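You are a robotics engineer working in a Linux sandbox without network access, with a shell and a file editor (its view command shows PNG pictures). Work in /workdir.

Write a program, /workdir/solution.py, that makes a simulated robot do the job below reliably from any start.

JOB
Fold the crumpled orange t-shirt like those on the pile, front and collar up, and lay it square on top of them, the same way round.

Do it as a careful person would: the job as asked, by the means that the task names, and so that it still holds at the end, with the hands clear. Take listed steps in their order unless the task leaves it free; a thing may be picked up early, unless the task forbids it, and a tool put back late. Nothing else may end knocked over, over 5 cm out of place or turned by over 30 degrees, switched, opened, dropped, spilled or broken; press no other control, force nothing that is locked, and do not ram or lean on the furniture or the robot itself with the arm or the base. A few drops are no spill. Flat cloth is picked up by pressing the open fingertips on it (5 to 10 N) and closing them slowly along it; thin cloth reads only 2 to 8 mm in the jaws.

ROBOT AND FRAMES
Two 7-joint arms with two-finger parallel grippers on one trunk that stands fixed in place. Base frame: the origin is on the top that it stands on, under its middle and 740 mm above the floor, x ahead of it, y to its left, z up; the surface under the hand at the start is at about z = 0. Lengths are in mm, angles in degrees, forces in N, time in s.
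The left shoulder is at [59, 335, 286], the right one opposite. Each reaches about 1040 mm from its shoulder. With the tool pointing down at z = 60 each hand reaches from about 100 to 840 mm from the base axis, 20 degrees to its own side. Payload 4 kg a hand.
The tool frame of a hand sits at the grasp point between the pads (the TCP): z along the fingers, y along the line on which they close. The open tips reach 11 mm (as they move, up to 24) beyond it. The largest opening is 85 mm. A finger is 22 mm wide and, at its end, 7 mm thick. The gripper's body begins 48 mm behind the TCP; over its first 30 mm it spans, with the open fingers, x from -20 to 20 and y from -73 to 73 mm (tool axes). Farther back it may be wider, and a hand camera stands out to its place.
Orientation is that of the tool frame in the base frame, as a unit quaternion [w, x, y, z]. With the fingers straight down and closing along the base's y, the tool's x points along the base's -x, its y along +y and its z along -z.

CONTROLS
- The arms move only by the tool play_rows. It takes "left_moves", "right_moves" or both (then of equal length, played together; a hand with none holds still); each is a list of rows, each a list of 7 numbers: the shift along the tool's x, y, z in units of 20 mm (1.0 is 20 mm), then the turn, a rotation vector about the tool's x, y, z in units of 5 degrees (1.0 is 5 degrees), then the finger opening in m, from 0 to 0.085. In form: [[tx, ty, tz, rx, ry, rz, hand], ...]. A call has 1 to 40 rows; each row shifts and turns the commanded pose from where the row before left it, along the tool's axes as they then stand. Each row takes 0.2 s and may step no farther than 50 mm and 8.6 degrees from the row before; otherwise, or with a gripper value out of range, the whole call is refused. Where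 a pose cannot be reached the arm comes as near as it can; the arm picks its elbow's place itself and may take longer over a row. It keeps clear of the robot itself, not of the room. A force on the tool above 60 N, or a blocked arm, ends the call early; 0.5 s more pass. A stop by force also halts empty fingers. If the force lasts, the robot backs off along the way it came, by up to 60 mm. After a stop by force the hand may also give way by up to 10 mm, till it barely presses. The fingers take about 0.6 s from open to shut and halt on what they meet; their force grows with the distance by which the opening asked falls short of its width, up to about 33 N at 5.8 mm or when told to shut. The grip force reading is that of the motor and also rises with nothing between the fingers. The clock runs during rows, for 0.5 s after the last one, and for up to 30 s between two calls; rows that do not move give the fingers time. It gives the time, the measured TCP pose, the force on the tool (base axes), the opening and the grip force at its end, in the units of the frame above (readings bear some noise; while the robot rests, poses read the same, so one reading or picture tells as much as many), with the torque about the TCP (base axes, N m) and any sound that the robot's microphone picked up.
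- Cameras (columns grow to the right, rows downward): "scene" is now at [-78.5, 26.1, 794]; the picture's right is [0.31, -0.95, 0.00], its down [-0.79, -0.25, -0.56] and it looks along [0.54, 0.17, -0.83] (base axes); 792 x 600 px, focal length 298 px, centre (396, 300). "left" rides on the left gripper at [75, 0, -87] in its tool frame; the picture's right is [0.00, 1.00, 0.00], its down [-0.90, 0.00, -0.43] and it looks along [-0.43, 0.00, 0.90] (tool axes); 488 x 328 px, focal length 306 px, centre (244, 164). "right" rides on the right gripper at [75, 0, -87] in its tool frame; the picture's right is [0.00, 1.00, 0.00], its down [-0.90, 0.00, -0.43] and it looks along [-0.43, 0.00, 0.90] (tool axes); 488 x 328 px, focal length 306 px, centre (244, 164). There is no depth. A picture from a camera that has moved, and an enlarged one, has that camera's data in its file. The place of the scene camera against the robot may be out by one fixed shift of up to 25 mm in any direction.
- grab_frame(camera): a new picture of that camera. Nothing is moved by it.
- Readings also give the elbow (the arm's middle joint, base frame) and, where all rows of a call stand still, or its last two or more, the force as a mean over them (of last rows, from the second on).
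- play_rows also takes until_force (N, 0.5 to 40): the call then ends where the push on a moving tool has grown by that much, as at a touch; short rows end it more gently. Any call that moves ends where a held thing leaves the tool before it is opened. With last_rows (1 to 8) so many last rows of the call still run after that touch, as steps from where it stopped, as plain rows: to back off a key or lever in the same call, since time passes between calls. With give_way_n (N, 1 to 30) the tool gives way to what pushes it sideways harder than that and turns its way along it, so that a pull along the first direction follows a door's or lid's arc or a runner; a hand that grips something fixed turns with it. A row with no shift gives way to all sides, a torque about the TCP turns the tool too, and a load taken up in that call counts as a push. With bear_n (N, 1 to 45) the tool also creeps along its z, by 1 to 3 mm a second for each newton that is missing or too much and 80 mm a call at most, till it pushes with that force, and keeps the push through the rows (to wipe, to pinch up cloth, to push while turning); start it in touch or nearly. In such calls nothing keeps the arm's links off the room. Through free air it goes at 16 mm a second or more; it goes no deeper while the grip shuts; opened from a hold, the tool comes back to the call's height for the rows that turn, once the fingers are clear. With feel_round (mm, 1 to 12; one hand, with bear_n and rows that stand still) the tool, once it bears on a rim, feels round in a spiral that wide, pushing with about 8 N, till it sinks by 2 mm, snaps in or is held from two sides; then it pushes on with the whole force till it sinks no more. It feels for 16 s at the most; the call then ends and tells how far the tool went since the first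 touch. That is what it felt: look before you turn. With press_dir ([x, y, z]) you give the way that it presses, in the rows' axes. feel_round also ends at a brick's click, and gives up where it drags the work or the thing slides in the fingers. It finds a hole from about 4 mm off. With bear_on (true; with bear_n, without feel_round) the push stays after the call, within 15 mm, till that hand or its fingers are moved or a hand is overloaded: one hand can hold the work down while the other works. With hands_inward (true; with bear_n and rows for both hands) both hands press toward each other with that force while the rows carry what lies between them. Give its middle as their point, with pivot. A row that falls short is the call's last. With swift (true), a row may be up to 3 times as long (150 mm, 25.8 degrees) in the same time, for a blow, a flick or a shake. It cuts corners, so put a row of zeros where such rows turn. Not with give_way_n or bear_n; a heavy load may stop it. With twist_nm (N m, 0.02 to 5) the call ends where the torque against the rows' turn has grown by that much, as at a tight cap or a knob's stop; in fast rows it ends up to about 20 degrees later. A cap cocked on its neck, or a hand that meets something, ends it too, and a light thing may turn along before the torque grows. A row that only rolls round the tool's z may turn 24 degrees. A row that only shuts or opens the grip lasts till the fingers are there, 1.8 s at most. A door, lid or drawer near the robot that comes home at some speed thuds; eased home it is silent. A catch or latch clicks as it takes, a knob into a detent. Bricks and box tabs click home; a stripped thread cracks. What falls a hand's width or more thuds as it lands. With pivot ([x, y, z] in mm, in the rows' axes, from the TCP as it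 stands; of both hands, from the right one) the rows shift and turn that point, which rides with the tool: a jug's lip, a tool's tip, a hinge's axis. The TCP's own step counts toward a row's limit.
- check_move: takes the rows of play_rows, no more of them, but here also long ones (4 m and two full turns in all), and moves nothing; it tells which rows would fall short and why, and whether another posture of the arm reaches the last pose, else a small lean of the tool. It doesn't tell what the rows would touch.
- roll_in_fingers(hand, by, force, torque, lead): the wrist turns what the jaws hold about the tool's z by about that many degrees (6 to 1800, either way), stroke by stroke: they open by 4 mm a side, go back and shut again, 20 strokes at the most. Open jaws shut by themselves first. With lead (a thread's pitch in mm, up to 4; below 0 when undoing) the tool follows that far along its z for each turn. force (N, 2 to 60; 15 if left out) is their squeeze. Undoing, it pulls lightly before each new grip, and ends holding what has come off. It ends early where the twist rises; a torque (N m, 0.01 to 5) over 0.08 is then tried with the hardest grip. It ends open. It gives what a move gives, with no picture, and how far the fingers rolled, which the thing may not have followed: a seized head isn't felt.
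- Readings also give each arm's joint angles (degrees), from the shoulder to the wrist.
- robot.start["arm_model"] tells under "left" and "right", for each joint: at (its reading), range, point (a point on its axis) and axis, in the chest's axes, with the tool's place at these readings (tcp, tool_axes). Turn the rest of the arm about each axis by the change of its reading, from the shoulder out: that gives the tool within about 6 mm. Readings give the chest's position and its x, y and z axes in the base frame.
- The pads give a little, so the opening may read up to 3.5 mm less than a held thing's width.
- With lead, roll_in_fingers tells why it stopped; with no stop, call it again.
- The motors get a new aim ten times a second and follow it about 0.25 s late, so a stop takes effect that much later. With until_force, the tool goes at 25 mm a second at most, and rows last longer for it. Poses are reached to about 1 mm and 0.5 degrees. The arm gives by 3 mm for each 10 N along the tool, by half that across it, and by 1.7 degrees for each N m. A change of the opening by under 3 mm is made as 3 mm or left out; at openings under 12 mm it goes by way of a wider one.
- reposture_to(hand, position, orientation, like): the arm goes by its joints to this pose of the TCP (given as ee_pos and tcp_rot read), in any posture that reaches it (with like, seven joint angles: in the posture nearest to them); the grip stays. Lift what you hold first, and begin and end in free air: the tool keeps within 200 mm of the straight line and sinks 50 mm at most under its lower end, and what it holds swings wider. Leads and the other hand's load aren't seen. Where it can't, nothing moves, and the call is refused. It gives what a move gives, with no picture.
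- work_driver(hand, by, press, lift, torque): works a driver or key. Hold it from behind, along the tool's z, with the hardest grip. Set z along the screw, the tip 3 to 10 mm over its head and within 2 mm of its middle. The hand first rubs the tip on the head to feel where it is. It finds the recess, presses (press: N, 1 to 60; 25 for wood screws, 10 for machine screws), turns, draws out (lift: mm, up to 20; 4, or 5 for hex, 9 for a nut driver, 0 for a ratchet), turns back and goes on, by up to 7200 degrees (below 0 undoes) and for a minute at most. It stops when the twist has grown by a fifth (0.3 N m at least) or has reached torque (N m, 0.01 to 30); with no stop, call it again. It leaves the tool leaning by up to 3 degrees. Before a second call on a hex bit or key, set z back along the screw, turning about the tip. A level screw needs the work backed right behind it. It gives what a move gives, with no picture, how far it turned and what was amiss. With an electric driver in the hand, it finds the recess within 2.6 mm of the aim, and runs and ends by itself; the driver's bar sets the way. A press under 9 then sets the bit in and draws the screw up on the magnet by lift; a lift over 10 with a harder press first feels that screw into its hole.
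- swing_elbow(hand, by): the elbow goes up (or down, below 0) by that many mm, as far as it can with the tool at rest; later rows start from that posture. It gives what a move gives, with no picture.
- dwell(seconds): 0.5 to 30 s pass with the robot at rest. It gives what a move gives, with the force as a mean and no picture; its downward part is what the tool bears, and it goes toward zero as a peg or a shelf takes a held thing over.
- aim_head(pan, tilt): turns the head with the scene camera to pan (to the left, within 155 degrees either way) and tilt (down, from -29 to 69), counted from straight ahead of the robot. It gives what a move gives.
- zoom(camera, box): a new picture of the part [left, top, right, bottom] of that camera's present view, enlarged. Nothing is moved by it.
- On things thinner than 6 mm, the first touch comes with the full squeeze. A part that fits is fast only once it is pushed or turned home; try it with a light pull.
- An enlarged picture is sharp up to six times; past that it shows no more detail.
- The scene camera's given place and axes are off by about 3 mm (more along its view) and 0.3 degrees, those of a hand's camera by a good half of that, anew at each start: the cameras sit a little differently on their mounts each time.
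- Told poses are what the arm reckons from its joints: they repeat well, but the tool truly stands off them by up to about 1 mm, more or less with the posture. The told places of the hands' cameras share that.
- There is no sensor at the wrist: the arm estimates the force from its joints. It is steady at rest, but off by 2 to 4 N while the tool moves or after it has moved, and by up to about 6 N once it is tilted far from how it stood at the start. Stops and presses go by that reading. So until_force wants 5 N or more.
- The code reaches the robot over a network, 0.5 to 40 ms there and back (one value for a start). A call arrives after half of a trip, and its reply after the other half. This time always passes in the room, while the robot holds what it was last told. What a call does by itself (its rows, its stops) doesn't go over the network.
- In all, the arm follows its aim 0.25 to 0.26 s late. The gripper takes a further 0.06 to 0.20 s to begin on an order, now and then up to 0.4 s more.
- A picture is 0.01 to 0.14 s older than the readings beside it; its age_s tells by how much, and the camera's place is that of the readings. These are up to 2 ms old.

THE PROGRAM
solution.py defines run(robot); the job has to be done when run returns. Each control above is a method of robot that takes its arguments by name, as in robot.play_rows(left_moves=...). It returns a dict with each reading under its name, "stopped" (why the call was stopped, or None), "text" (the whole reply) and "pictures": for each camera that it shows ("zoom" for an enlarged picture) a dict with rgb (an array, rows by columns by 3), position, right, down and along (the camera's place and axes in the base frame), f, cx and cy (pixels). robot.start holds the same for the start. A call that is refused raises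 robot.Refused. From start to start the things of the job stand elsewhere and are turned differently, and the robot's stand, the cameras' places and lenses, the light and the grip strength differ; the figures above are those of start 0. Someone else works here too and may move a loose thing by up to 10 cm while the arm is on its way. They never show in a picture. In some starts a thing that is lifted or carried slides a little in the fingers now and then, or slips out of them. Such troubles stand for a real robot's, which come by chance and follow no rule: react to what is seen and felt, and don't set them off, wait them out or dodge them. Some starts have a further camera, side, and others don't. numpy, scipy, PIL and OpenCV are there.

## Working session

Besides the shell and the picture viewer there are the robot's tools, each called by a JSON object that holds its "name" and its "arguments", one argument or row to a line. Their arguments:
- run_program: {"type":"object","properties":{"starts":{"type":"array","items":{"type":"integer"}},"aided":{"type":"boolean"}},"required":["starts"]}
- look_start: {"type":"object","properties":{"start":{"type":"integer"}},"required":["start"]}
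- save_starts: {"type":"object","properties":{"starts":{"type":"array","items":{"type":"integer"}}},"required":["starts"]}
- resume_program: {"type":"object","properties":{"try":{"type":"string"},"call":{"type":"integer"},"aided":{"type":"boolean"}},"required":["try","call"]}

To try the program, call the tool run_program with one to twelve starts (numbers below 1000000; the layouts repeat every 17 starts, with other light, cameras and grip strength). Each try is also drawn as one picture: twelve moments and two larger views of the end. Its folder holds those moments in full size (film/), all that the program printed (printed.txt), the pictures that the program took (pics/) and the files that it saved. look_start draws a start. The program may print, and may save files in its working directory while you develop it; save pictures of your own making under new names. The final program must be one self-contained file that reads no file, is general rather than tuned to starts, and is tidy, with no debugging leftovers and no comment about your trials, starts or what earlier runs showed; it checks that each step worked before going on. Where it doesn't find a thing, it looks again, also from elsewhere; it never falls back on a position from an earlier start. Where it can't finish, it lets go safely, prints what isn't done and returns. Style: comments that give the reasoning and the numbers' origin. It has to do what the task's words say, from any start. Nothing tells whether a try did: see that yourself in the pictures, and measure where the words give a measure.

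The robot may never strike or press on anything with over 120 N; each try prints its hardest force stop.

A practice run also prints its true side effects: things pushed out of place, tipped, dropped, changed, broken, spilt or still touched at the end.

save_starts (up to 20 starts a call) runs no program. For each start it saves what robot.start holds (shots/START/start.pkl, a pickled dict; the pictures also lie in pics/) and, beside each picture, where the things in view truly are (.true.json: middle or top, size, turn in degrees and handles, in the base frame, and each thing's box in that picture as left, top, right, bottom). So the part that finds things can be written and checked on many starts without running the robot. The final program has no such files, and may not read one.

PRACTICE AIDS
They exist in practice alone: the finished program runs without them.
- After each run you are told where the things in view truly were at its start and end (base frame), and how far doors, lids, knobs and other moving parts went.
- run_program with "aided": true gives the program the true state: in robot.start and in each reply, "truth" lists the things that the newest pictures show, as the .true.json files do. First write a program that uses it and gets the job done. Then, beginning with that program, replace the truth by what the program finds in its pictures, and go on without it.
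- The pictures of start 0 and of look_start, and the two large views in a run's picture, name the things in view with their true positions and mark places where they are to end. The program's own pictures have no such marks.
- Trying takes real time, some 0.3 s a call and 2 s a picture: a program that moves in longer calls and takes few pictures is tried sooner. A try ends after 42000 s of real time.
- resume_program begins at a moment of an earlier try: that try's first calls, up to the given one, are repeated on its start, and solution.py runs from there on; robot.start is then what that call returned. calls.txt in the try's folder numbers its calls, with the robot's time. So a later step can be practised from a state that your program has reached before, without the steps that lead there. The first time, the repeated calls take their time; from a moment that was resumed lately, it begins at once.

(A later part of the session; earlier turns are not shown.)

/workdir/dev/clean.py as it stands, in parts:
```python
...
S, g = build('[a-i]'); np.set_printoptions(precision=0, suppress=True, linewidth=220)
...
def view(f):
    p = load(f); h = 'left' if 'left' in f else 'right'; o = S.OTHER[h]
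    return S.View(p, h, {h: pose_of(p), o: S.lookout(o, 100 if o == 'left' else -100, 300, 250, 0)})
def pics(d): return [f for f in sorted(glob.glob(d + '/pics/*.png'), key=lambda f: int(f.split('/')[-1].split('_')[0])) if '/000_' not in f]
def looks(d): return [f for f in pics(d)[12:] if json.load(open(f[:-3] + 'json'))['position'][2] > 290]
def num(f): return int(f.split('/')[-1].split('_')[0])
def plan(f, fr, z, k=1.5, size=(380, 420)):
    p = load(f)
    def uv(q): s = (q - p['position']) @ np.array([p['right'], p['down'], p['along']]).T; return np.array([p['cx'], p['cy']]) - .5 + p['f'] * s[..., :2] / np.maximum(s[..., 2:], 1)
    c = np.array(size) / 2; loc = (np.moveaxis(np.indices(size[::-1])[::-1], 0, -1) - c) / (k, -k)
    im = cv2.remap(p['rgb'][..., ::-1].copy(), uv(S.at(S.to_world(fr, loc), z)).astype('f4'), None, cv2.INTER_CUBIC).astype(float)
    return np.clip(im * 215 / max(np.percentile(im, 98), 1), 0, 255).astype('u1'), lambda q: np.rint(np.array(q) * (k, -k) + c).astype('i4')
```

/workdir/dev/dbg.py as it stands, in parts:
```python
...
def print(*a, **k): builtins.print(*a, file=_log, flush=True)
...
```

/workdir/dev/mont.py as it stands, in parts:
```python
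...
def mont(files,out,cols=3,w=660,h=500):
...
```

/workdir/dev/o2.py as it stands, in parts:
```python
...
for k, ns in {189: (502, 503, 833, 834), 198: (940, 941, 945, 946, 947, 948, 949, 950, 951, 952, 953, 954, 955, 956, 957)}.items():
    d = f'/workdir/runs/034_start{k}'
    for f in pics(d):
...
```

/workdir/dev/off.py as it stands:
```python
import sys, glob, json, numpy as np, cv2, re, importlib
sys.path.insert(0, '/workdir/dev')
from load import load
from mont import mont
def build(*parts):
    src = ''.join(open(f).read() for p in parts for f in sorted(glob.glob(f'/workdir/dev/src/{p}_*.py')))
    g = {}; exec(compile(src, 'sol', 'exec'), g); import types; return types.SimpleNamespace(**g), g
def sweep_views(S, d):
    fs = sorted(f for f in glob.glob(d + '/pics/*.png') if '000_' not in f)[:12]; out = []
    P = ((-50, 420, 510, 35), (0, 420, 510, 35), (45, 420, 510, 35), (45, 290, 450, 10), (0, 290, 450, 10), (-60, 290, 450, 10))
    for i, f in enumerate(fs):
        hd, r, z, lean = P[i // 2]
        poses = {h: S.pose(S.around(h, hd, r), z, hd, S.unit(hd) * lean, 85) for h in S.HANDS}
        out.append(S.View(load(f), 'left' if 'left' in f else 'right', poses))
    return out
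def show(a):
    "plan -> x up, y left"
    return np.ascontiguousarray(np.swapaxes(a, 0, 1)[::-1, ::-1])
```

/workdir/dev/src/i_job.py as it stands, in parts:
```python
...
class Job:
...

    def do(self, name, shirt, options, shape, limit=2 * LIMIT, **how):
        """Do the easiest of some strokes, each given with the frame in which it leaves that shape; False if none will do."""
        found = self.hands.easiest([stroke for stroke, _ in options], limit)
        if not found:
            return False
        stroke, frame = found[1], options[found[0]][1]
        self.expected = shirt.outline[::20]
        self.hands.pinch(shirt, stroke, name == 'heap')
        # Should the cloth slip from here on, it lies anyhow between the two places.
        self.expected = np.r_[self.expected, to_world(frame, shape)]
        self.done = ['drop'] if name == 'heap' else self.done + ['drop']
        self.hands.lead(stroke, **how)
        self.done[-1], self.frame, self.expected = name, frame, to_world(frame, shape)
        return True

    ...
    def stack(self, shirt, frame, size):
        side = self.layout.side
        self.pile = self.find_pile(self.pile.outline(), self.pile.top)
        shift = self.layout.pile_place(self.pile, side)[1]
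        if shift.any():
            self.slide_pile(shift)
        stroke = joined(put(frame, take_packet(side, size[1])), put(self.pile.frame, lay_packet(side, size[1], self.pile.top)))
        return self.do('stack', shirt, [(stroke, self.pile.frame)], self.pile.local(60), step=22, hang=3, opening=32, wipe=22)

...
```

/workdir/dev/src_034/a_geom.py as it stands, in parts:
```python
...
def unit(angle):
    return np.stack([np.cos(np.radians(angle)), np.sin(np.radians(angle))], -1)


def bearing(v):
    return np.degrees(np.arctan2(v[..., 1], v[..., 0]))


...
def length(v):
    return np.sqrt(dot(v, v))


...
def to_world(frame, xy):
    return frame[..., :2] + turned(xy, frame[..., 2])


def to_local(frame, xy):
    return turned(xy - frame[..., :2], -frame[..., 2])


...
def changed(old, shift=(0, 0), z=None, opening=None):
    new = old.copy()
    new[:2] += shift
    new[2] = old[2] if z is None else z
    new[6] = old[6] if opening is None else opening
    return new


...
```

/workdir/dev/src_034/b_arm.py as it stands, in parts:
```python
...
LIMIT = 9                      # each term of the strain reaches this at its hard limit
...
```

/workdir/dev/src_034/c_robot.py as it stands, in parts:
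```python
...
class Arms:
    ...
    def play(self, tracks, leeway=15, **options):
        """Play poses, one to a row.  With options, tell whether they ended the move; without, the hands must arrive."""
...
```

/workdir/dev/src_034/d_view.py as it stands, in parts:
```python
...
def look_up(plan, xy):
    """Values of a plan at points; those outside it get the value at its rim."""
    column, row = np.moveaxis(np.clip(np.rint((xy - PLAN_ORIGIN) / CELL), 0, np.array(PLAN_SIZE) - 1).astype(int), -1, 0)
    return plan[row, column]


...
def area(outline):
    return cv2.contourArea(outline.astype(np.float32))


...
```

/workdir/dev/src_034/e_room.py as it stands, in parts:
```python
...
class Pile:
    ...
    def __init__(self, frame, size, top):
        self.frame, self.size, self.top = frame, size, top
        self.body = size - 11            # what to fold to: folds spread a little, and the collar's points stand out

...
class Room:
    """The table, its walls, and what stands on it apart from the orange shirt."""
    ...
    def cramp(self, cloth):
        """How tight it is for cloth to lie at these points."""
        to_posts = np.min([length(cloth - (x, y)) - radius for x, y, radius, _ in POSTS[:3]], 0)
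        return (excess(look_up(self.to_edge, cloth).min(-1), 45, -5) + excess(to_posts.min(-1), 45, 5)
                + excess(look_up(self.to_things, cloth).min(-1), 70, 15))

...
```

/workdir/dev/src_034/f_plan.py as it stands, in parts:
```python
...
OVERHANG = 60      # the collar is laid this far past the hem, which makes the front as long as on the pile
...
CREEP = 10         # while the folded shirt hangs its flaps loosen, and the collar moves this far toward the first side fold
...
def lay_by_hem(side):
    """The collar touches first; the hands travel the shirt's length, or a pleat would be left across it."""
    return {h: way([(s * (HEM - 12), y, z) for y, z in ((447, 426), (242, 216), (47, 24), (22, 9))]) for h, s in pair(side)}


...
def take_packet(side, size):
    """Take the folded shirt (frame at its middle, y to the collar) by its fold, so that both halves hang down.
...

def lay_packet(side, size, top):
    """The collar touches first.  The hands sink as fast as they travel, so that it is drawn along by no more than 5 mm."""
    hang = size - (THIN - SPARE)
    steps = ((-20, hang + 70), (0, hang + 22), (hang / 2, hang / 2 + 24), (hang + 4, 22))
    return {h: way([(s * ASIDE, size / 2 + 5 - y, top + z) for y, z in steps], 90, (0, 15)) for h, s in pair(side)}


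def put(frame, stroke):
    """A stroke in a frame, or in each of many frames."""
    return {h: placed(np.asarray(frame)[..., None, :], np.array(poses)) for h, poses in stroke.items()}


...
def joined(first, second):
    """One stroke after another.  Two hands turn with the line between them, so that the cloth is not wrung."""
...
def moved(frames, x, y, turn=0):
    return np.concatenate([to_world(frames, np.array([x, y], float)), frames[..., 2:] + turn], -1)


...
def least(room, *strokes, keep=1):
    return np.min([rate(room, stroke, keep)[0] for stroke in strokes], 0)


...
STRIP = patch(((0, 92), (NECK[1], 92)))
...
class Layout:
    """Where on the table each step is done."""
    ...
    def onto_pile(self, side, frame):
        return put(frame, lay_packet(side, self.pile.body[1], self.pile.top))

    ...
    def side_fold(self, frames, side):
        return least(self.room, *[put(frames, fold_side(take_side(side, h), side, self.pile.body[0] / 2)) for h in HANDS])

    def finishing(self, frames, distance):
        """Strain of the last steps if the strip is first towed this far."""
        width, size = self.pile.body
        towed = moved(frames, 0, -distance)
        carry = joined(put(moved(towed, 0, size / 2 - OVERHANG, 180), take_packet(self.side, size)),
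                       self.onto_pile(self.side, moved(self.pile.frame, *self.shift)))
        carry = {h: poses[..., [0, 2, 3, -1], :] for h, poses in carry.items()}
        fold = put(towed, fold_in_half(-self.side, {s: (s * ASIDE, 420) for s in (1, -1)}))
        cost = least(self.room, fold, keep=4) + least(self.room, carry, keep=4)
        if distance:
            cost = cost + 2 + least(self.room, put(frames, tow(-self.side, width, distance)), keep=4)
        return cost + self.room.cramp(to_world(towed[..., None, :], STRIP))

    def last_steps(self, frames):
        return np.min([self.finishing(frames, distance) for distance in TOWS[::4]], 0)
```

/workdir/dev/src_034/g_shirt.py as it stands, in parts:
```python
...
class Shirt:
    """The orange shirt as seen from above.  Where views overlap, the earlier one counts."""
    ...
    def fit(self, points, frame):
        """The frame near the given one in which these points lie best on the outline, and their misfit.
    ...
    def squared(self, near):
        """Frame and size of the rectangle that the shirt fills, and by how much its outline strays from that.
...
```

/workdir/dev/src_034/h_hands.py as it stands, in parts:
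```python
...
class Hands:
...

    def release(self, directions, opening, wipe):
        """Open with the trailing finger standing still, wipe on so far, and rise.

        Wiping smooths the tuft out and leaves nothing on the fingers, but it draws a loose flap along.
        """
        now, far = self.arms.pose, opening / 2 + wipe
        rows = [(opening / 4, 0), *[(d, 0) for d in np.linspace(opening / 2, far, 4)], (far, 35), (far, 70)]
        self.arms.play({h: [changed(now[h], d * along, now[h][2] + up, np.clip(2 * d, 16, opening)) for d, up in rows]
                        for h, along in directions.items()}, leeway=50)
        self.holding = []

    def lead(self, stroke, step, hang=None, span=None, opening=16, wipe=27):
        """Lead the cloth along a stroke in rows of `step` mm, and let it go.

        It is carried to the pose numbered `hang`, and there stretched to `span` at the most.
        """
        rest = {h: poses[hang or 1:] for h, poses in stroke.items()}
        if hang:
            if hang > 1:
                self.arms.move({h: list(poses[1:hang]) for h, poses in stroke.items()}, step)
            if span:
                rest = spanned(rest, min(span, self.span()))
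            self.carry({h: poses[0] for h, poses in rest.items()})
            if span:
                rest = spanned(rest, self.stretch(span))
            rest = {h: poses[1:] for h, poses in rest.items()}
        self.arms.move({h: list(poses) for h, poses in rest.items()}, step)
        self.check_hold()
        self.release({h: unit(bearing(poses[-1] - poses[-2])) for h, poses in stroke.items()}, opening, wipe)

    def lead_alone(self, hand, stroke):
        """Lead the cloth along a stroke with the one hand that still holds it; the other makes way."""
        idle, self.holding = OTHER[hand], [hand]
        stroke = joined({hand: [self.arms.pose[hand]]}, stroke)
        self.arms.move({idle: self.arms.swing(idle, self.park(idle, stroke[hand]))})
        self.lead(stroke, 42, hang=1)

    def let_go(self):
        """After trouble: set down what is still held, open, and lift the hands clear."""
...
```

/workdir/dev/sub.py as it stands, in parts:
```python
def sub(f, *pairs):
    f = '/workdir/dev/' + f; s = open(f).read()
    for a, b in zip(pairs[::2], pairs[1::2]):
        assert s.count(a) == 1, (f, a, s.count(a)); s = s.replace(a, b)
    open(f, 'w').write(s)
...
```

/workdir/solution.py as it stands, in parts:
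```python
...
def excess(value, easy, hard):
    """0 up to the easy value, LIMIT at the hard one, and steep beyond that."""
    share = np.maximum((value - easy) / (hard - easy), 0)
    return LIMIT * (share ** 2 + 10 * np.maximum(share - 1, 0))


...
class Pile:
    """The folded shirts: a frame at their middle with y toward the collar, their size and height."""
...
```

```bash
cd /workdir/dev; ls -d src_03*; (bash t8all.sh > /tmp/t8_before.txt 2>&1); python3 - <<'EOF'
from sub import *
sub('src/e_room.py', "self.body = size - 11            # what to fold to: folds spread a little, and the collar's points stand out",
    "self.body = size - (16, 11)      # what to fold to: the shoulders spread, and the collar's points stand out")
sub('src/f_plan.py',
    "def lay_packet(side, size, top):", "def lay_packet(side, size, top, beyond=4):",
    "(hang + 4, 22))", "(hang + beyond, 22))",
    "        return put(frame, lay_packet(side, self.pile.body[1], self.pile.top))",
    "        return put(frame, lay_packet(side, self.pile.body[1], self.pile.top, 42))      # with the wipe as the hands let go",
    "        return cost + self.room.cramp(to_world(towed[..., None, :], STRIP))",
    "        return cost + self.room.cramp(to_world(towed[..., None, :], np.r_[STRIP, STRIP - (0, OVERHANG)]))")
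sub('src/h_hands.py',
    "    def release(self, directions, opening, wipe):\n        \"\"\"Open with the trailing finger standing still, wipe on so far, and rise.",
    "    def release(self, stroke, opening=16, wipe=27):\n        \"\"\"At a stroke's end, open with the trailing finger standing still, wipe on so far, and rise.",
    """        self.arms.play({h: [changed(now[h], d * along, now[h][2] + up, np.clip(2 * d, 16, opening)) for d, up in rows]
                        for h, along in directions.items()}, leeway=50)
        self.holding = []
""", """        directions, self.holding = {h: unit(bearing(poses[-1] - poses[-2])) for h, poses in stroke.items()}, []
        self.arms.play({h: [changed(now[h], d * along, now[h][2] + up, np.clip(2 * d, 16, opening)) for d, up in rows]
                        for h, along in directions.items()}, leeway=50)
""",
    """    def lead(self, stroke, step, hang=None, span=None, opening=16, wipe=27):
        \"\"\"Lead the cloth along a stroke in rows of `step` mm, and let it go.""",
    """    def lead(self, stroke, step, hang=None, span=None):
        \"\"\"Lead the cloth along a stroke in rows of `step` mm.""",
    "        self.release({h: unit(bearing(poses[-1] - poses[-2])) for h, poses in stroke.items()}, opening, wipe)\n", "",
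    "        self.lead(stroke, 42, hang=1)\n", "        self.lead(stroke, 42, hang=1)\n        self.release(stroke)\n")
sub('src/i_job.py',
    "    def do(self, name, shirt, options, shape, limit=2 * LIMIT, **how):",
    "    def do(self, name, shirt, options, shape, limit=2 * LIMIT, *, step, hang=None, span=None, **letting_go):",
    """        self.hands.lead(stroke, **how)
        self.done[-1], self.frame, self.expected = name, frame, to_world(frame, shape)
""", """        self.hands.lead(stroke, step, hang, span)
        # It is laid.  Even if letting go is cut short, the next look judges it as this stroke's result.
        self.done[-1], self.frame, self.expected = name, frame, to_world(frame, shape)
        self.hands.release(stroke, **letting_go)
""",
    """        stroke = joined(put(frame, take_packet(side, size[1])), put(self.pile.frame, lay_packet(side, size[1], self.pile.top)))
""", """        aim = moved(self.pile.frame, CREEP / 2, 0, -np.degrees(CREEP / size[1]))      # the shoulders creep with the collar
        stroke = joined(put(frame, take_packet(side, size[1])), put(aim, lay_packet(side, size[1], self.pile.top)))
""")
EOF
bash t8all.sh > /tmp/t8_after.txt 2>&1; for f in before after; do echo "=== $f"; grep -E "^(##|\{|half|tow|side|stack|push|end|Try|Not|Trace|.*Error)" /tmp/t8_$f.txt | cut -c1-230; done
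```

```text
src_031
src_033
src_034
=== before
## 0
{'frame': ([656., 484.,  46.]), 'size': ([192., 231.]), 'top': (35.0), 'body': ([181., 220.])} {'shift': ([0., 0.]), 'side': 1, 'flat': ([245.,  26., 324.]), 'drags': {'left': ([336., 565., 194.]), 'right': ([154.,  61., 300.])}, 
side True rating 0.0 plans [0.0, 0.0] t 199.2 -> 220.7 cpu 0.4  wall 190(approach) arm 205(approach) lim 23(approachl6) err 0 repost 2
side True rating 0.9 plans [0.0, 0.2] t 223.0 -> 239.3 cpu 0.4  wall 175(approach) arm 120(approach) lim 12(pinchl4) err 0 repost 1
tow True rating 2.7 plans [7.3, 0.2, 0.8] t 241.6 -> 262.9 cpu 0.5  wall 189(approach) arm 33(release) lim 14(approachl6) err 0 repost 2
half True rating 5.4 plans [1.2, 2.4] t 267.5 -> 286.1 cpu 0.3  wall 191(lead) arm 76(pinch) lim 5(releaser4) err 0 repost 2
stack True rating 5.4 plans [34.8, 2.3, 0.4, 0.3, 1.7] t 294.9 -> 318.9 cpu 0.6  wall 192(approach) arm 70(pinch) lim 13(pinchl4) err 0 repost 1
end 329.5 27.866081191 [655. 484.  46.]  wall 194(look_at) arm 116(look_at) lim 33(look_atr4) err 0 repost 2
## 2
{'frame': ([ 131., -553.,  -89.]), 'size': ([192., 230.]), 'top': (33.90317590935367), 'body': ([181., 219.])} {'shift': ([  0., 120.]), 'side': -1, 'flat': ([399., 110., 170.]), 'drags': {'left': ([406.,  89., 184.]), 'right': ([
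side True rating 3.5 plans [0.3, 1.4] t 201.4 -> 212.4 cpu 0.4  wall 90(approach) arm 94(approach) lim 5(pinchr4) err 0 repost 0
side True rating 0.1 plans [0.0, 0.1] t 220.5 -> 238.0 cpu 0.5  wall 56(pinch) arm 202(approach) lim 16(releaser4) err 0 repost 1
half True rating 1.5 plans [1.4, 0.2] t 240.1 -> 256.1 cpu 0.4  wall 112(release) arm 38(pinch) lim 13(releasel4) err 0 repost 1
push [  0. 160.] [3.3, 0.2, 0.1] 275.6  wall 45(look_at) arm 55(look_at) lim 12(pushr4) err 0 repost 1
stack True rating 1.4 plans [0.9, 0.5, 0.1, 3.5] t 277.5 -> 304.8 cpu 0.6  wall 39(lead) arm 37(release) lim 17(releaser4) err 0 repost 2
push [  -0. -151.] [0.0, 0.0] 325.8  wall 121(approach) arm 80(look_at) lim 18(pushr4) err 0 repost 3
end 327.9 32.402283508 [ 138. -555.  -89.]  wall 258(look_at) arm 154(look_at) lim 18(look_atr6) err 0 repost 0
## 9
{'frame': ([  80., -502.,  -89.]), 'size': ([194., 232.]), 'top': (31.62854065925677), 'body': ([183., 221.])} {'shift': ([  0., 200.]), 'side': -1, 'flat': ([329., 145., 176.]), 'drags': {'left': ([406.,  96., 184.]), 'right': ([
side True rating 5.0 plans [0.4, 3.2] t 234.0 -> 251.6 cpu 0.4  wall 95(approach) arm 55(approach) lim 5(pinchr4) err 0 repost 2
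side True rating 0.2 plans [0.0, 0.1] t 254.1 -> 270.8 cpu 0.4  wall 51(pinch) arm 138(approach) lim 12(releaser4) err 0 repost 1
half True rating 1.7 plans [6.4, 6.4, 6.4, 6.4, 6.4, 12.1, 6.4, 6.4, 6.4, 0.4] t 273.3 -> 289.7 cpu 0.7  wall 139(release) arm 19(approach) lim 2(releasel4) err 0 repost 1
push [  0. 200.] [0.0, 0.1, 0.1] 313.0  wall 88(look_at) arm 53(look_at) lim 9(pushr4) err 0 repost 1
stack True rating 2.2 plans [0.9, 0.2, 0.1, 1.7] t 318.1 -> 340.9 cpu 0.5  wall 57(lead) arm 25(release) lim 13(leadl4) err 0 repost 1
push [   0. -184.] [-1.6, 0.0] 359.5  wall 81(approach) arm 78(look_at) lim 12(pushr4) err 0 repost 2
end 366.2 33.244314677 [  95. -505.  -89.]  wall 144(look_at) arm 101(look_at) lim 11(look_atr6) err 0 repost 0
## 14
{'frame': ([619., 448.,  46.]), 'size': ([191., 230.]), 'top': (35.0), 'body': ([180., 219.])} {'shift': ([0., 0.]), 'side': 1, 'flat': ([245.,  26., 324.]), 'drags': {'left': ([266., 530., 204.]), 'right': ([161., -16., 306.])}, 
side True rating 0.0 plans [0.0, 0.0] t 157.4 -> 170.7 cpu 0.3  wall 204(approach) arm 192(approach) lim 21(approachl6) err 0 repost 0
side True rating 0.9 plans [0.0, 0.2] t 176.0 -> 192.3 cpu 0.4  wall 177(approach) arm 119(approach) lim 12(pinchl4) err 0 repost 1
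tow True rating 2.7 plans [7.2, 0.2, 0.8] t 194.6 -> 212.9 cpu 0.5  wall 190(approach) arm 33(release) lim 14(approachl6) err 0 repost 1
half True rating 5.4 plans [1.2, 2.4] t 217.5 -> 233.1 cpu 0.4  wall 191(lead) arm 76(pinch) lim 5(releaser4) err 0 repost 1
stack True rating 5.1 plans [26.2, 2.3, 0.4, 0.2, 0.4] t 244.9 -> 268.3 cpu 0.6  wall 197(approach) arm 70(pinch) lim 13(pinchl4) err 0 repost 1
end 277.2 23.799235045 [619. 448.  46.]  wall 216(look_at) arm 118(look_at) lim 11(look_atl6) err 0 repost 2
=== after
## 0
{'frame': ([656., 484.,  46.]), 'size': ([192., 231.]), 'top': (35.0), 'body': ([176., 220.])} {'shift': ([0., 0.]), 'side': 1, 'flat': ([259.,  19., 326.]), 'drags': {'left': ([336., 565., 194.]), 'right': ([154.,  61., 300.])}, 
side True rating 0.0 plans [0.0, 0.0] t 195.3 -> 216.0 cpu 0.5  wall 208(approach) arm 149(approach) lim 20(approachl6) err 0 repost 2
side True rating 0.9 plans [0.0, 0.2] t 218.3 -> 234.6 cpu 0.5  wall 181(pinch) arm 126(approach) lim 12(pinchl4) err 0 repost 1
tow True rating 2.2 plans [6.0, 0.2, 0.3] t 236.9 -> 255.2 cpu 0.5  wall 187(approach) arm 46(approach) lim 15(pinchl4) err 0 repost 1
half True rating 4.8 plans [5.2, 5.2, 12.3, 5.2, 5.2, 5.2, 5.2, 5.2, 36.5, 2.2] t 259.8 -> 275.4 cpu 0.7  wall 191(lead) arm 61(pinch) lim 8(releaser4) err 0 repost 1
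stack True rating 5.8 plans [37.0, 2.3, 0.4, 0.8, 2.6] t 283.8 -> 307.6 cpu 1.0  wall 193(carry) arm 70(pinch) lim 15(pinchl4) err 0 repost 1
end 318.2 32.974988976 [655. 484.  46.]  wall 194(look_at) arm 115(look_at) lim 34(look_atl6) err 0 repost 2
## 2
{'frame': ([ 131., -553.,  -89.]), 'size': ([192., 230.]), 'top': (33.90317590935367), 'body': ([176., 219.])} {'shift': ([  0., 160.]), 'side': -1, 'flat': ([406.,  96., 170.]), 'drags': {'left': ([406.,  89., 184.]), 'right': ([
side True rating 4.1 plans [0.4, -0.1] t 208.2 -> 219.4 cpu 0.6  wall 176(approach) arm 93(pinch) lim 4(pinchr4) err 0 repost 0
side True rating 0.1 plans [0.0, 0.1] t 227.7 -> 245.4 cpu 0.4  wall 48(pinch) arm 151(approach) lim 14(releaser4) err 0 repost 1
half True rating 0.8 plans [1.5, 0.1] t 247.7 -> 263.1 cpu 0.4  wall 86(approach) arm 34(pinch) lim 15(releasel4) err 0 repost 1
push [  0. 160.] [0.4, 0.2, 0.1] 285.4  wall 89(look_at) arm 47(look_at) lim 12(pushr4) err 0 repost 2
stack True rating 1.4 plans [0.9, 0.1, 0.0, 1.5] t 287.3 -> 311.6 cpu 0.6  wall 70(carry) arm 25(release) lim 17(releaser4) err 0 repost 1
push [  -0. -151.] [0.4, 0.0] 326.6  wall 121(approach) arm 45(look_at) lim 18(pushr4) err 0 repost 1
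end 328.7 39.233972945 [ 138. -555.  -89.]  wall 258(look_at) arm 154(look_at) lim 18(look_atr6) err 0 repost 0
## 9
{'frame': ([  80., -502.,  -89.]), 'size': ([194., 232.]), 'top': (31.62854065925677), 'body': ([178., 221.])} {'shift': ([  0., 240.]), 'side': -1, 'flat': ([336., 131., 174.]), 'drags': {'left': ([406.,  96., 184.]), 'right': ([
side True rating 6.1 plans [0.5, -1.1] t 218.6 -> 229.8 cpu 0.3  wall 119(approach) arm 56(approach) lim 3(pinchr4) err 0 repost 0
side True rating 0.2 plans [0.0, 0.2] t 235.3 -> 253.2 cpu 0.5  wall 57(pinch) arm 177(approach) lim 9(releaser4) err 0 repost 1
half True rating 2.4 plans [7.1, 7.1, 7.1, 10.4, 7.1, 7.1, 7.1, 7.1, 7.1, 0.2] t 255.7 -> 272.1 cpu 1.1  wall 123(lead) arm 18(approach) lim 4(releasel4) err 0 repost 1
push [  0. 240.] [0.0, 0.0, 0.1] 294.7  wall 83(look_at) arm 49(look_at) lim 9(pushr4) err 0 repost 1
stack True rating 1.8 plans [0.9, 0.3, 0.1, 1.3] t 299.8 -> 330.1 cpu 0.6  wall 49(lead) arm 12(release) lim 10(releaser4) err 0 repost 3
push [   0. -219.] [-3.2, 0.3] 349.3  wall 45(approach) arm 67(look_at) lim 11(pushr4) err 0 repost 2
end 360.9 37.797914947 [ 100. -505.  -89.]  wall 109(look_at) arm 198(look_at) lim 16(look_atr4) err 0 repost 1
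## 14
{'frame': ([619., 448.,  46.]), 'size': ([191., 230.]), 'top': (35.0), 'body': ([175., 219.])} {'shift': ([0., 0.]), 'side': 1, 'flat': ([210., -16., 324.]), 'drags': {'left': ([266., 530., 204.]), 'right': ([161., -16., 306.])}, 
side True rating 0.1 plans [0.0, 0.1] t 157.8 -> 173.9 cpu 0.4  wall 208(approach) arm 140(approach) lim 19(approachl6) err 0 repost 1
side True rating 2.3 plans [0.1, 0.7] t 176.4 -> 193.3 cpu 0.5  wall 182(pinch) arm 134(approach) lim 10(leadl4) err 0 repost 1
tow True rating 1.9 plans [9.5, 0.2, 0.8] t 195.6 -> 213.3 cpu 0.5  wall 192(approach) arm 39(release) lim 15(approachl6) err 0 repost 1
half True rating 5.0 plans [1.2, 2.3] t 217.0 -> 232.6 cpu 0.4  wall 201(lead) arm 76(pinch) lim 6(releaser4) err 0 repost 1
stack True rating 5.4 plans [44.2, 2.3, 0.3, 0.3, 0.6] t 247.2 -> 270.6 cpu 0.7  wall 195(carry) arm 70(pinch) lim 12(pinchl4) err 0 repost 1
end 279.5 27.212442346 [619. 448.  46.]  wall 216(look_at) arm 118(look_at) lim 11(look_atl6) err 0 repost 2
```

```bash
cd /workdir/dev; cat > o3.py <<'EOF'
from clean import *
ims = []
for k, ns in {189: (165, 308, 480, 624, 810, 953), 196: (244, 402), 198: (215, 343, 478, 616, 718, 916)}.items():
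    d = f'/workdir/runs/034_start{k}'; R = S.Room([view(f) for f in pics(d)[:12]])
    for f in pics(d):
        if num(f) in ns:
            fr = np.array([380, 130, -10.]); im, px = plan(f, fr, 10, .8, (320, 400))
            for o in R.outlines: cv2.polylines(im, [px(S.to_local(fr, o))], True, (0, 0, 255))
            sh = S.Shirt([view(f)], R, 10); gap = S.look_up(R.to_things, sh.outline).min()
            cv2.putText(im, f'{k} {num(f)} gap {gap:.0f}', (2, 18), 0, .6, (0, 0, 255), 2); ims.append(im)
mont(ims, 'm.png', 5, 320, 400)
EOF
python3 o3.py
```

```text
(no output)
```

View /workdir/dev/m.png

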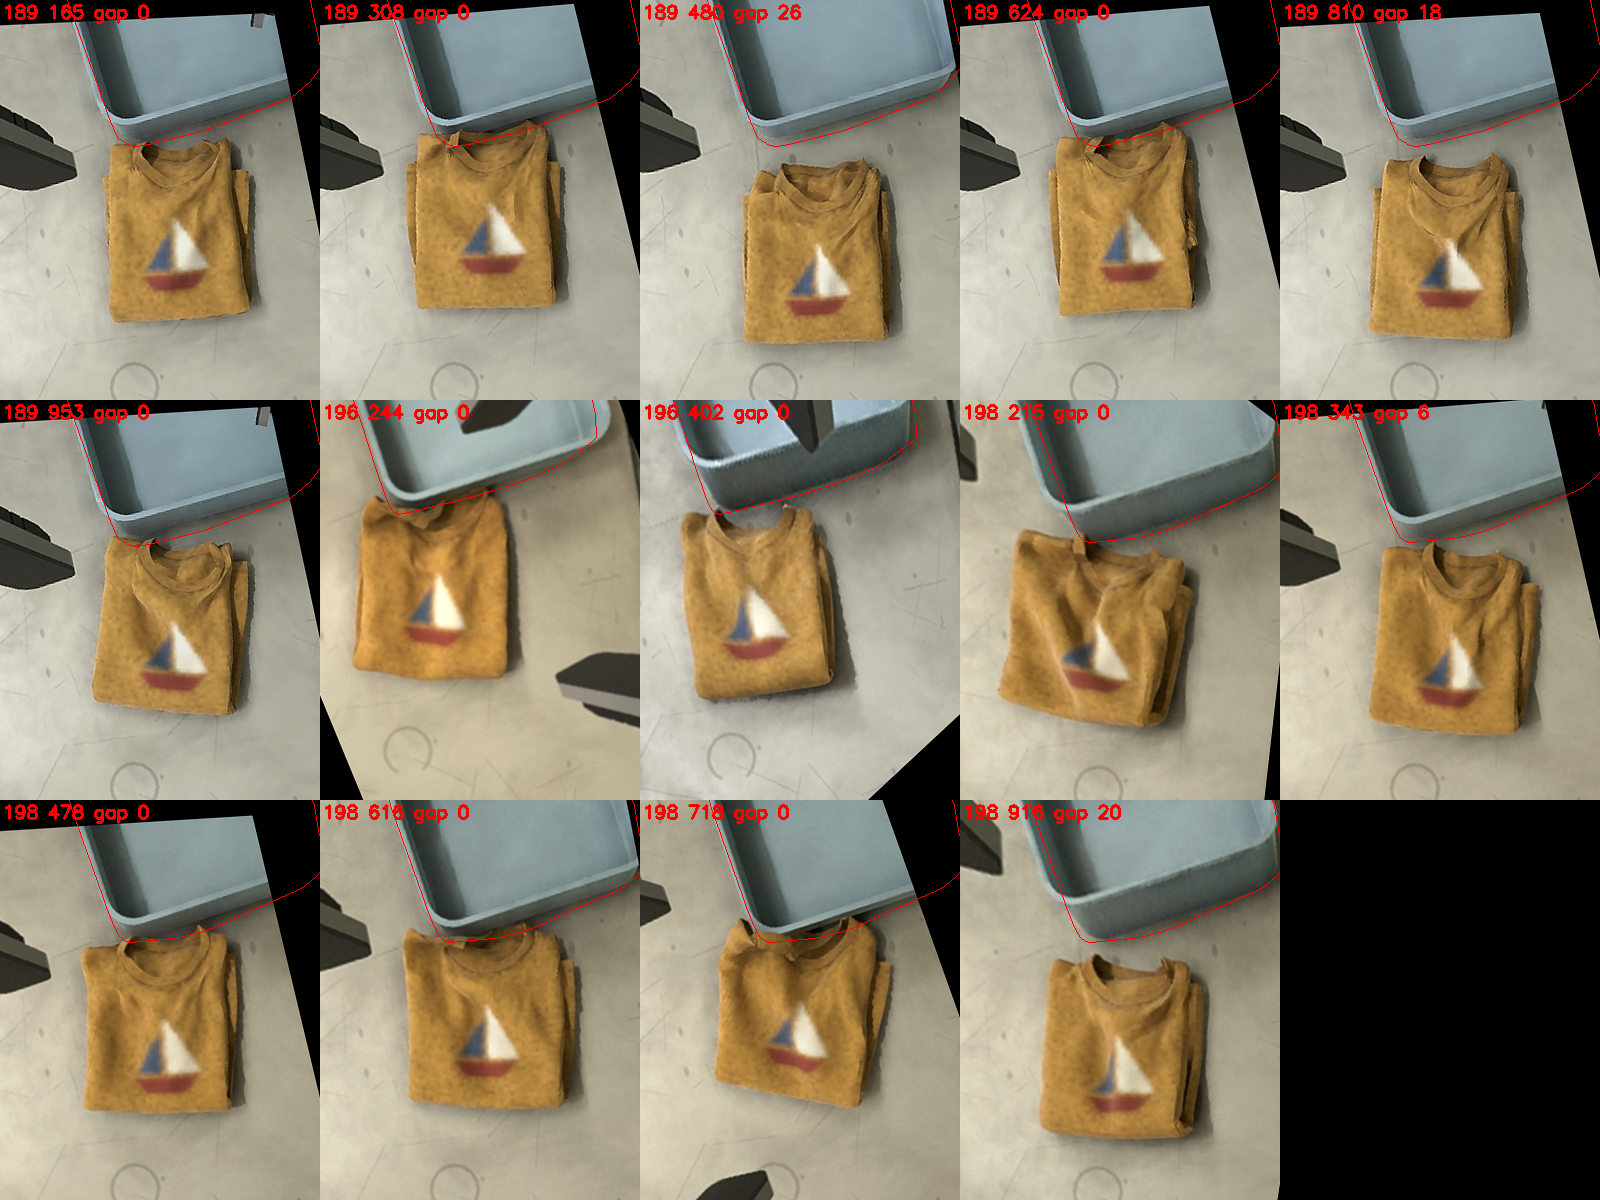

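```bash
cd /workdir/dev; python3 - <<'EOF'
from sub import *
sub('src/f_plan.py',
    "        return cost + self.room.cramp(to_world(towed[..., None, :], np.r_[STRIP, STRIP - (0, OVERHANG)]))",
    """        # The collar ends up beyond the hem, and the fingers that wipe it smooth go 20 mm farther still.
        free = look_up(self.room.to_things, to_world(towed[..., None, :], STRIP - (0, OVERHANG))).min(-1)
        return cost + self.room.cramp(to_world(towed[..., None, :], STRIP)) + excess(free, 80, 20)""")
EOF
cat > t26.py <<'EOF'
from clean import *
import types
old = {}; exec(open('../solution.py').read(), old); O = types.SimpleNamespace(**old)
for k, fr in ((189, (129, -555, -89)), (196, (79, -505, -89)), (198, (129, -555, -89)), (187, (656, 484, 47)), (195, (654, 484, 47)))[int(sys.argv[1])::2]:
    d = f'/workdir/runs/034_start{k}'; V = [view(f) for f in pics(d)[:12]]
    for M in (O, S):
        R = M.Room(V); P = M.Pile(np.array(fr, float), np.array([189., 228]), 42); L = M.Layout(R, P); f = L.flat[None]
        print(k, L.flat, L.shift, L.side, 'free', S.look_up(R.to_things, S.to_world(L.flat, S.STRIP - (0, 60))).min().round(), 'cramp', R.cramp(S.to_world(L.flat, S.FLAT)).round(1),
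              *[round(float(c[0]), 1) for c in (M.least(R, S.put(f, S.lay_by_hem(-L.side))), L.side_fold(f, 1), L.side_fold(f, -1), L.last_steps(f))], flush=True)
EOF
python3 t26.py 0 > /tmp/a0 & python3 t26.py 1 > /tmp/a1; wait; cat /tmp/a0 /tmp/a1
```

```text
189 [399. 110. 170.] [  0. 120.] -1 free 24.0 cramp 0.0 2.0 4.2 0.1 4.8
189 [406.  89. 166.] [  0. 160.] -1 free 40.0 cramp 0.0 3.4 5.1 0.2 7.0
198 [399. 110. 170.] [  0. 120.] -1 free 29.0 cramp 0.0 1.9 4.2 0.1 3.8
198 [406.  96. 170.] [  0. 160.] -1 free 42.0 cramp 0.0 2.7 5.6 0.1 6.0
195 [245.  26. 324.] [0. 0.] 1 free 153.0 cramp 0.9 1.9 0.0 1.0 23.0
195 [266.  26. 326.] [0. 0.] 1 free 137.0 cramp 3.1 2.0 0.0 1.0 19.5
196 [329. 145. 176.] [  0. 200.] -1 free 48.0 cramp 0.0 4.1 5.4 0.2 3.6
196 [336. 131. 174.] [  0. 240.] -1 free 59.0 cramp 0.0 4.5 6.7 0.2 5.0
187 [259.  19. 326.] [0. 0.] 1 free 148.0 cramp 2.3 2.0 0.0 1.1 19.6
187 [259.  19. 326.] [0. 0.] 1 free 148.0 cramp 2.3 2.0 0.0 1.1 19.4
```

```bash
cd /workdir/dev; cat > o4.py <<'EOF'
from clean import *
for k, flat in ((189, (399, 110, 170)), (198, (399, 110, 170)), (196, (329, 145, 176)), (195, (245, 26, 324)))[int(sys.argv[1])::2]:
    d = f'/workdir/runs/034_start{k}'; R = S.Room([view(f) for f in pics(d)[:12]]); flat = np.array(flat, float); last = -9
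    for f in looks(d):
        sh = S.Shirt([view(f)], R, 4)
        if not sh.found or num(f) == last + 1: continue
        A = S.area(sh.outline); last = num(f)
        if A > 110000:
            fr, mis = sh.fit(S.BODY, flat)
            if mis < 20: print(k, num(f), 'flat', S.to_local(flat, fr[:2]), round(fr[2] - flat[2]))
        else:
            fr, size, stray = sh.squared(flat[2])
            if stray < 25 and abs(size[0] - 185) < 30 and S.length(fr[:2] - flat[:2]) < 300: print(k, num(f), '     strip' if size[1] > 300 else '             half', S.to_local(flat, S.moved(fr, 0, -size[1] / 2)[:2]), round(fr[2] - flat[2]), size)
EOF
python3 o4.py 0 > /tmp/a0 & python3 o4.py 1 > /tmp/a1; wait; cat /tmp/a0 /tmp/a1
```

```text
189 125 flat [-5.  1.] 0
189 153      strip [-1. -5.] 1 [166. 428.]
189 165              half [  6. -88.] 3 [177. 218.]
189 270 flat [ 1. -9.] 3
189 296      strip [ 13. -14.] 3 [167. 426.]
189 308              half [  21. -104.] 1 [187. 220.]
189 425 flat [ 10. -10.] 0
189 428 flat [ 10. -10.] 0
189 443 flat [-5. -1.] 3
189 468      strip [-1. -3.] 3 [171. 426.]
189 480              half [  3. -58.] 0 [182. 218.]
189 587 flat [ 4. -6.] 1
189 613      strip [ 14. -14.] 1 [166. 432.]
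189 624              half [ 24. -98.] 2 [179. 219.]
189 771 flat [2. 1.] 0
189 799      strip [ 8. -7.] 0 [175. 427.]
189 810              half [ 13. -65.] -2 [181. 220.]
189 900 flat [ 3. -8.] 0
189 917 flat [-4. -5.] 1
189 942      strip [  1. -10.] 1 [172. 426.]
189 953              half [ -3. -87.] -6 [182. 208.]
196 78              half [-118.  -22.] -28 [160. 185.]
196 155 flat [-9. -5.] -3
196 184 flat [ 2. -5.] 2
196 187 flat [ 2. -6.] 2
196 200 flat [-5. -2.] -3
196 203 flat [-4. -2.] -3
196 229      strip [ 1. -5.] -4 [184. 421.]
196 241              half [  -5. -125.] -4 [188. 228.]
196 244              half [ -10. -119.] -7 [191. 222.]
196 360 flat [-11.  -6.] 0
196 365 flat [-11.  -8.] -1
196 389      strip [-8. -9.] 0 [166. 423.]
196 401              half [ -5. -95.] -1 [174. 216.]
198 154 flat [-10.  -3.] 0
198 173 flat [3. 1.] 2
198 201      strip [33. -2.] 3 [192. 421.]
198 214              half [ 29. -81.] -11 [209. 213.]
198 301 flat [-3. -9.] 0
198 304 flat [-3. -8.] 0
198 329      strip [  0. -15.] 0 [183. 433.]
198 343              half [ -4. -76.] -4 [196. 223.]
198 425 flat [ 1. -1.] 0
198 428 flat [ 0. -1.] -1
198 440 flat [1. 0.] 1
198 466      strip [17. -5.] 2 [175. 425.]
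198 478              half [ 21. -95.] 0 [186. 217.]
198 561 flat [ 0. -7.] 0
198 564 flat [ 2. -7.] 0
198 579 flat [-2.  2.] 2
198 605      strip [-3. -4.] 4 [187. 428.]
198 616              half [ 12. -99.] 2 [206. 216.]
198 676 flat [  7. -12.] 3
198 679 flat [  8. -13.] 3
198 704      strip [  9. -20.] 3 [180. 428.]
198 715              half [  16. -112.] -4 [201. 214.]
198 863 flat [ 0. -6.] 0
198 867 flat [ 0. -6.] 0
198 880 flat [-6. -0.] 2
198 903      strip [13. -3.] 4 [180. 429.]
198 915              half [  9. -63.] -3 [184. 215.]
198 1025 flat [ 1. -9.] -3
198 1042 flat [ 9. -4.] 2
198 1054 flat [1. 4.] 0
198 1080      strip [21.  0.] -1 [182. 427.]
195 119 flat [ 6. -7.] 1
195 135 flat [  0. -12.] 2
195 166      strip [ 12. -15.] 2 [178. 427.]
195 181      strip [  17. -167.] 2 [177. 428.]
195 184      strip [  13. -165.] 2 [177. 427.]
195 198              half [  21. -259.] 2 [185. 223.]
195 341 flat [  2. -13.] 0
195 373 flat [  7. -11.] -2
195 390 flat [-3. -1.] 1
195 419      strip [ 9. -3.] 1 [173. 425.]
195 432      strip [  10. -170.] -1 [173. 422.]
195 435      strip [   8. -172.] -1 [175. 423.]
195 447              half [  18. -245.] 6 [188. 214.]
195 570 flat [ 6. -9.] 0
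195 585 flat [-1. -7.] 1
195 613      strip [  5. -12.] 2 [173. 427.]
195 627      strip [   9. -164.] -1 [173. 423.]
195 630      strip [   8. -165.] -1 [174. 424.]
195 642              half [  12. -260.] -3 [180. 220.]
```

```bash
cd /workdir/dev; python3 - <<'EOF'
from sub import *
sub('src/f_plan.py', "# The collar ends up beyond the hem, and the fingers that wipe it smooth go 20 mm farther still.",
    "# The collar ends up beyond the hem, and the wipe that smooths it draws it up to 30 mm farther.",
    "excess(free, 80, 20)", "excess(free, 85, 30)")
EOF
python3 t26.py 0 > /tmp/a0 & python3 t26.py 1 > /tmp/a1; wait; cat /tmp/a0 /tmp/a1;  bash t8all.sh > /tmp/t8_after.txt 2>&1;  grep -E "^(##|\{|hem|half|tow|side|stack|push|end|Try|Not|Trace|.*Error)" /tmp/t8_after.txt | cut -c1-200
```

```text
189 [399. 110. 170.] [  0. 120.] -1 free 24.0 cramp 0.0 2.0 4.2 0.1 4.8
189 [406.  89. 166.] [  0. 160.] -1 free 40.0 cramp 0.0 3.4 5.1 0.2 9.0
198 [399. 110. 170.] [  0. 120.] -1 free 29.0 cramp 0.0 1.9 4.2 0.1 3.8
198 [406.  96. 170.] [  0. 160.] -1 free 42.0 cramp 0.0 2.7 5.6 0.1 7.9
195 [245.  26. 324.] [0. 0.] 1 free 153.0 cramp 0.9 1.9 0.0 1.0 23.0
195 [266.  26. 326.] [0. 0.] 1 free 137.0 cramp 3.1 2.0 0.0 1.0 19.5
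196 [329. 145. 176.] [  0. 200.] -1 free 48.0 cramp 0.0 4.1 5.4 0.2 3.6
196 [336. 131. 174.] [  0. 240.] -1 free 59.0 cramp 0.0 4.5 6.7 0.2 5.9
187 [259.  19. 326.] [0. 0.] 1 free 148.0 cramp 2.3 2.0 0.0 1.1 19.6
187 [259.  19. 326.] [0. 0.] 1 free 148.0 cramp 2.3 2.0 0.0 1.1 19.4
## 0
{'frame': ([656., 484.,  46.]), 'size': ([192., 231.]), 'top': (35.0), 'body': ([176., 220.])} {'shift': ([0., 0.]), 'side': 1, 'flat': ([245.,  26., 324.]), 'drags': {'left': ([336., 565., 194.]), 'r
hem False rating 113.5 plans [] t 142.5 -> 142.5 cpu 0.0 
hem True rating 1.8 plans [0.0, 1.0, 0.9] t 142.5 -> 162.8 cpu 0.7  wall 104(approach) arm 104(lead) lim 10(leadl4) err 0 repost 1
hem True rating 6.6 plans [2.3, 0.9, 0.9] t 169.1 -> 190.5 cpu 0.9  wall 186(carry) arm 49(approach) lim 10(leadl4) err 0 repost 0
side True rating 0.0 plans [0.0, 0.0] t 199.2 -> 220.7 cpu 0.6  wall 190(approach) arm 205(approach) lim 23(approachl6) err 0 repost 2
side True rating 0.9 plans [0.0, 0.2] t 223.0 -> 239.5 cpu 0.6  wall 175(approach) arm 120(approach) lim 12(pinchl4) err 0 repost 1
tow True rating 2.7 plans [7.5, 0.2, 0.8] t 241.8 -> 263.1 cpu 0.7  wall 189(approach) arm 39(release) lim 14(approachl6) err 0 repost 2
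half True rating 5.4 plans [1.2, 2.4] t 266.8 -> 285.4 cpu 0.6  wall 191(lead) arm 76(pinch) lim 5(releaser4) err 0 repost 2
stack True rating 6.0 plans [33.4, 2.3, 0.4, 0.9, 2.8] t 294.2 -> 318.2 cpu 0.9  wall 189(carry) arm 70(pinch) lim 13(pinchl4) err 0 repost 1
end 325.8 42.417409529 [655. 484.  46.]  wall 194(look_at) arm 115(look_at) lim 34(look_atl6) err 0 repost 1
## 2
{'frame': ([ 131., -553.,  -89.]), 'size': ([192., 230.]), 'top': (33.90317590935367), 'body': ([176., 219.])} {'shift': ([  0., 160.]), 'side': -1, 'flat': ([406.,  89., 166.]), 'drags': {'left': ([4
hem False rating 48.7 plans [] t 148.3 -> 148.3 cpu 0.0 
hem True rating 2.3 plans [0.0, 2.6, 1.4] t 148.3 -> 165.0 cpu 0.7  wall 100(release) arm 62(carry) lim 12(pinchr4) err 0 repost 0
hem True rating 3.8 plans [8.3, 1.3, 3.2, 1.3] t 167.7 -> 195.3 cpu 0.8  wall 64(release) arm 56(carry) lim 10(carryr6) err 0 repost 2
side True rating 4.1 plans [0.4, 0.8] t 201.0 -> 213.2 cpu 0.5  wall 175(approach) arm 93(pinch) lim 4(pinchr4) err 0 repost 0
side True rating 0.2 plans [0.1, 0.1] t 223.8 -> 243.1 cpu 0.6  wall 52(pinch) arm 228(release) lim 12(releaser4) err 0 repost 2
half True rating 1.5 plans [6.8, 6.8, 6.8, 6.8, 6.8, 6.8, 6.8, 6.8, 6.8, 0.1] t 245.4 -> 262.5 cpu 0.9  wall 100(release) arm 18(approach) lim 15(pinchr4) err 0 repost 1
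push [  0. 160.] [2.3, 0.1, 0.1] 282.0  wall 55(look_at) arm 54(look_at) lim 12(pushr4) err 0 repost 1
stack True rating 1.4 plans [0.9, 0.3, 0.0, 1.6] t 283.9 -> 313.8 cpu 0.8  wall 72(lead) arm 22(release) lim 16(releaser4) err 0 repost 3
push [  -0. -151.] [0.4, 0.0] 334.8  wall 121(approach) arm 59(look_at) lim 18(pushr4) err 0 repost 3
end 336.9 49.10408113 [ 138. -555.  -89.]  wall 258(look_at) arm 154(look_at) lim 18(look_atr6) err 0 repost 0
## 9
{'frame': ([  80., -502.,  -89.]), 'size': ([194., 232.]), 'top': (31.62854065925677), 'body': ([178., 221.])} {'shift': ([  0., 240.]), 'side': -1, 'flat': ([336., 131., 174.]), 'drags': {'left': ([4
hem False rating 24.8 plans [] t 171.1 -> 171.1 cpu 0.0 
hem True rating 3.6 plans [0.0, 2.4, 1.6] t 171.1 -> 188.2 cpu 0.6  wall 101(release) arm 55(carry) lim 6(releasel4) err 0 repost 0
hem True rating 4.5 plans [45.6, 1.9, 3.4, 2.7] t 190.9 -> 212.9 cpu 0.9  wall 80(release) arm 46(approach) lim 7(releasel4) err 0 repost 0
side True rating 6.1 plans [0.5, -1.1] t 218.6 -> 229.8 cpu 0.5  wall 119(approach) arm 56(approach) lim 3(pinchr4) err 0 repost 0
side True rating 0.2 plans [0.0, 0.2] t 235.3 -> 253.2 cpu 0.7  wall 57(pinch) arm 177(approach) lim 9(releaser4) err 0 repost 1
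half True rating 2.4 plans [7.1, 7.1, 7.1, 10.4, 7.1, 7.1, 7.1, 7.1, 7.1, 0.2] t 255.7 -> 272.1 cpu 1.1  wall 123(lead) arm 18(approach) lim 4(releasel4) err 0 repost 1
push [  0. 240.] [0.0, 0.0, 0.1] 294.7  wall 83(look_at) arm 49(look_at) lim 9(pushr4) err 0 repost 1
stack True rating 1.8 plans [0.9, 0.3, 0.1, 1.3] t 299.8 -> 330.1 cpu 0.8  wall 49(lead) arm 12(release) lim 10(releaser4) err 0 repost 3
push [   0. -219.] [-3.2, 0.3] 349.3  wall 45(approach) arm 67(look_at) lim 11(pushr4) err 0 repost 2
end 360.9 48.055502973 [ 100. -505.  -89.]  wall 109(look_at) arm 198(look_at) lim 16(look_atr4) err 0 repost 1
## 14
{'frame': ([619., 448.,  46.]), 'size': ([191., 230.]), 'top': (35.0), 'body': ([175., 219.])} {'shift': ([0., 0.]), 'side': 1, 'flat': ([245.,  26., 324.]), 'drags': {'left': ([266., 530., 204.]), 'r
hem False rating 109.9 plans [] t 130.6 -> 130.6 cpu 0.0 
hem True rating 1.8 plans [0.0, 1.1, 0.9] t 130.6 -> 151.1 cpu 0.6  wall 122(approach) arm 104(lead) lim 10(leadl4) err 0 repost 1
side True rating 0.0 plans [0.0, 0.0] t 157.4 -> 170.9 cpu 0.6  wall 204(approach) arm 192(approach) lim 21(approachl6) err 0 repost 0
side True rating 0.9 plans [0.0, 0.2] t 176.2 -> 192.7 cpu 0.5  wall 177(approach) arm 119(approach) lim 12(pinchl4) err 0 repost 1
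tow True rating 2.7 plans [7.5, 0.2, 0.8] t 195.0 -> 213.3 cpu 0.6  wall 190(approach) arm 38(release) lim 14(approachl6) err 0 repost 1
half True rating 5.4 plans [1.2, 2.4] t 217.0 -> 232.6 cpu 0.6  wall 191(lead) arm 76(pinch) lim 5(releaser4) err 0 repost 1
stack True rating 5.4 plans [31.8, 2.3, 0.4, 0.3, 0.6] t 241.4 -> 267.8 cpu 1.0  wall 195(carry) arm 70(pinch) lim 13(pinchl4) err 0 repost 2
end 276.7 35.679953841 [619. 448.  46.]  wall 216(look_at) arm 118(look_at) lim 11(look_atl6) err 0 repost 2
```

```bash
cd /workdir; cp -r dev/src dev/src_035; cat dev/src/*_*.py > solution.py; python3 -c "import solution"; python3 -m pyflakes solution.py 2>/dev/null; df -h /workdir | tail -1
```

```text
/dev/vda        252G  3.7G   78G   5% /
```

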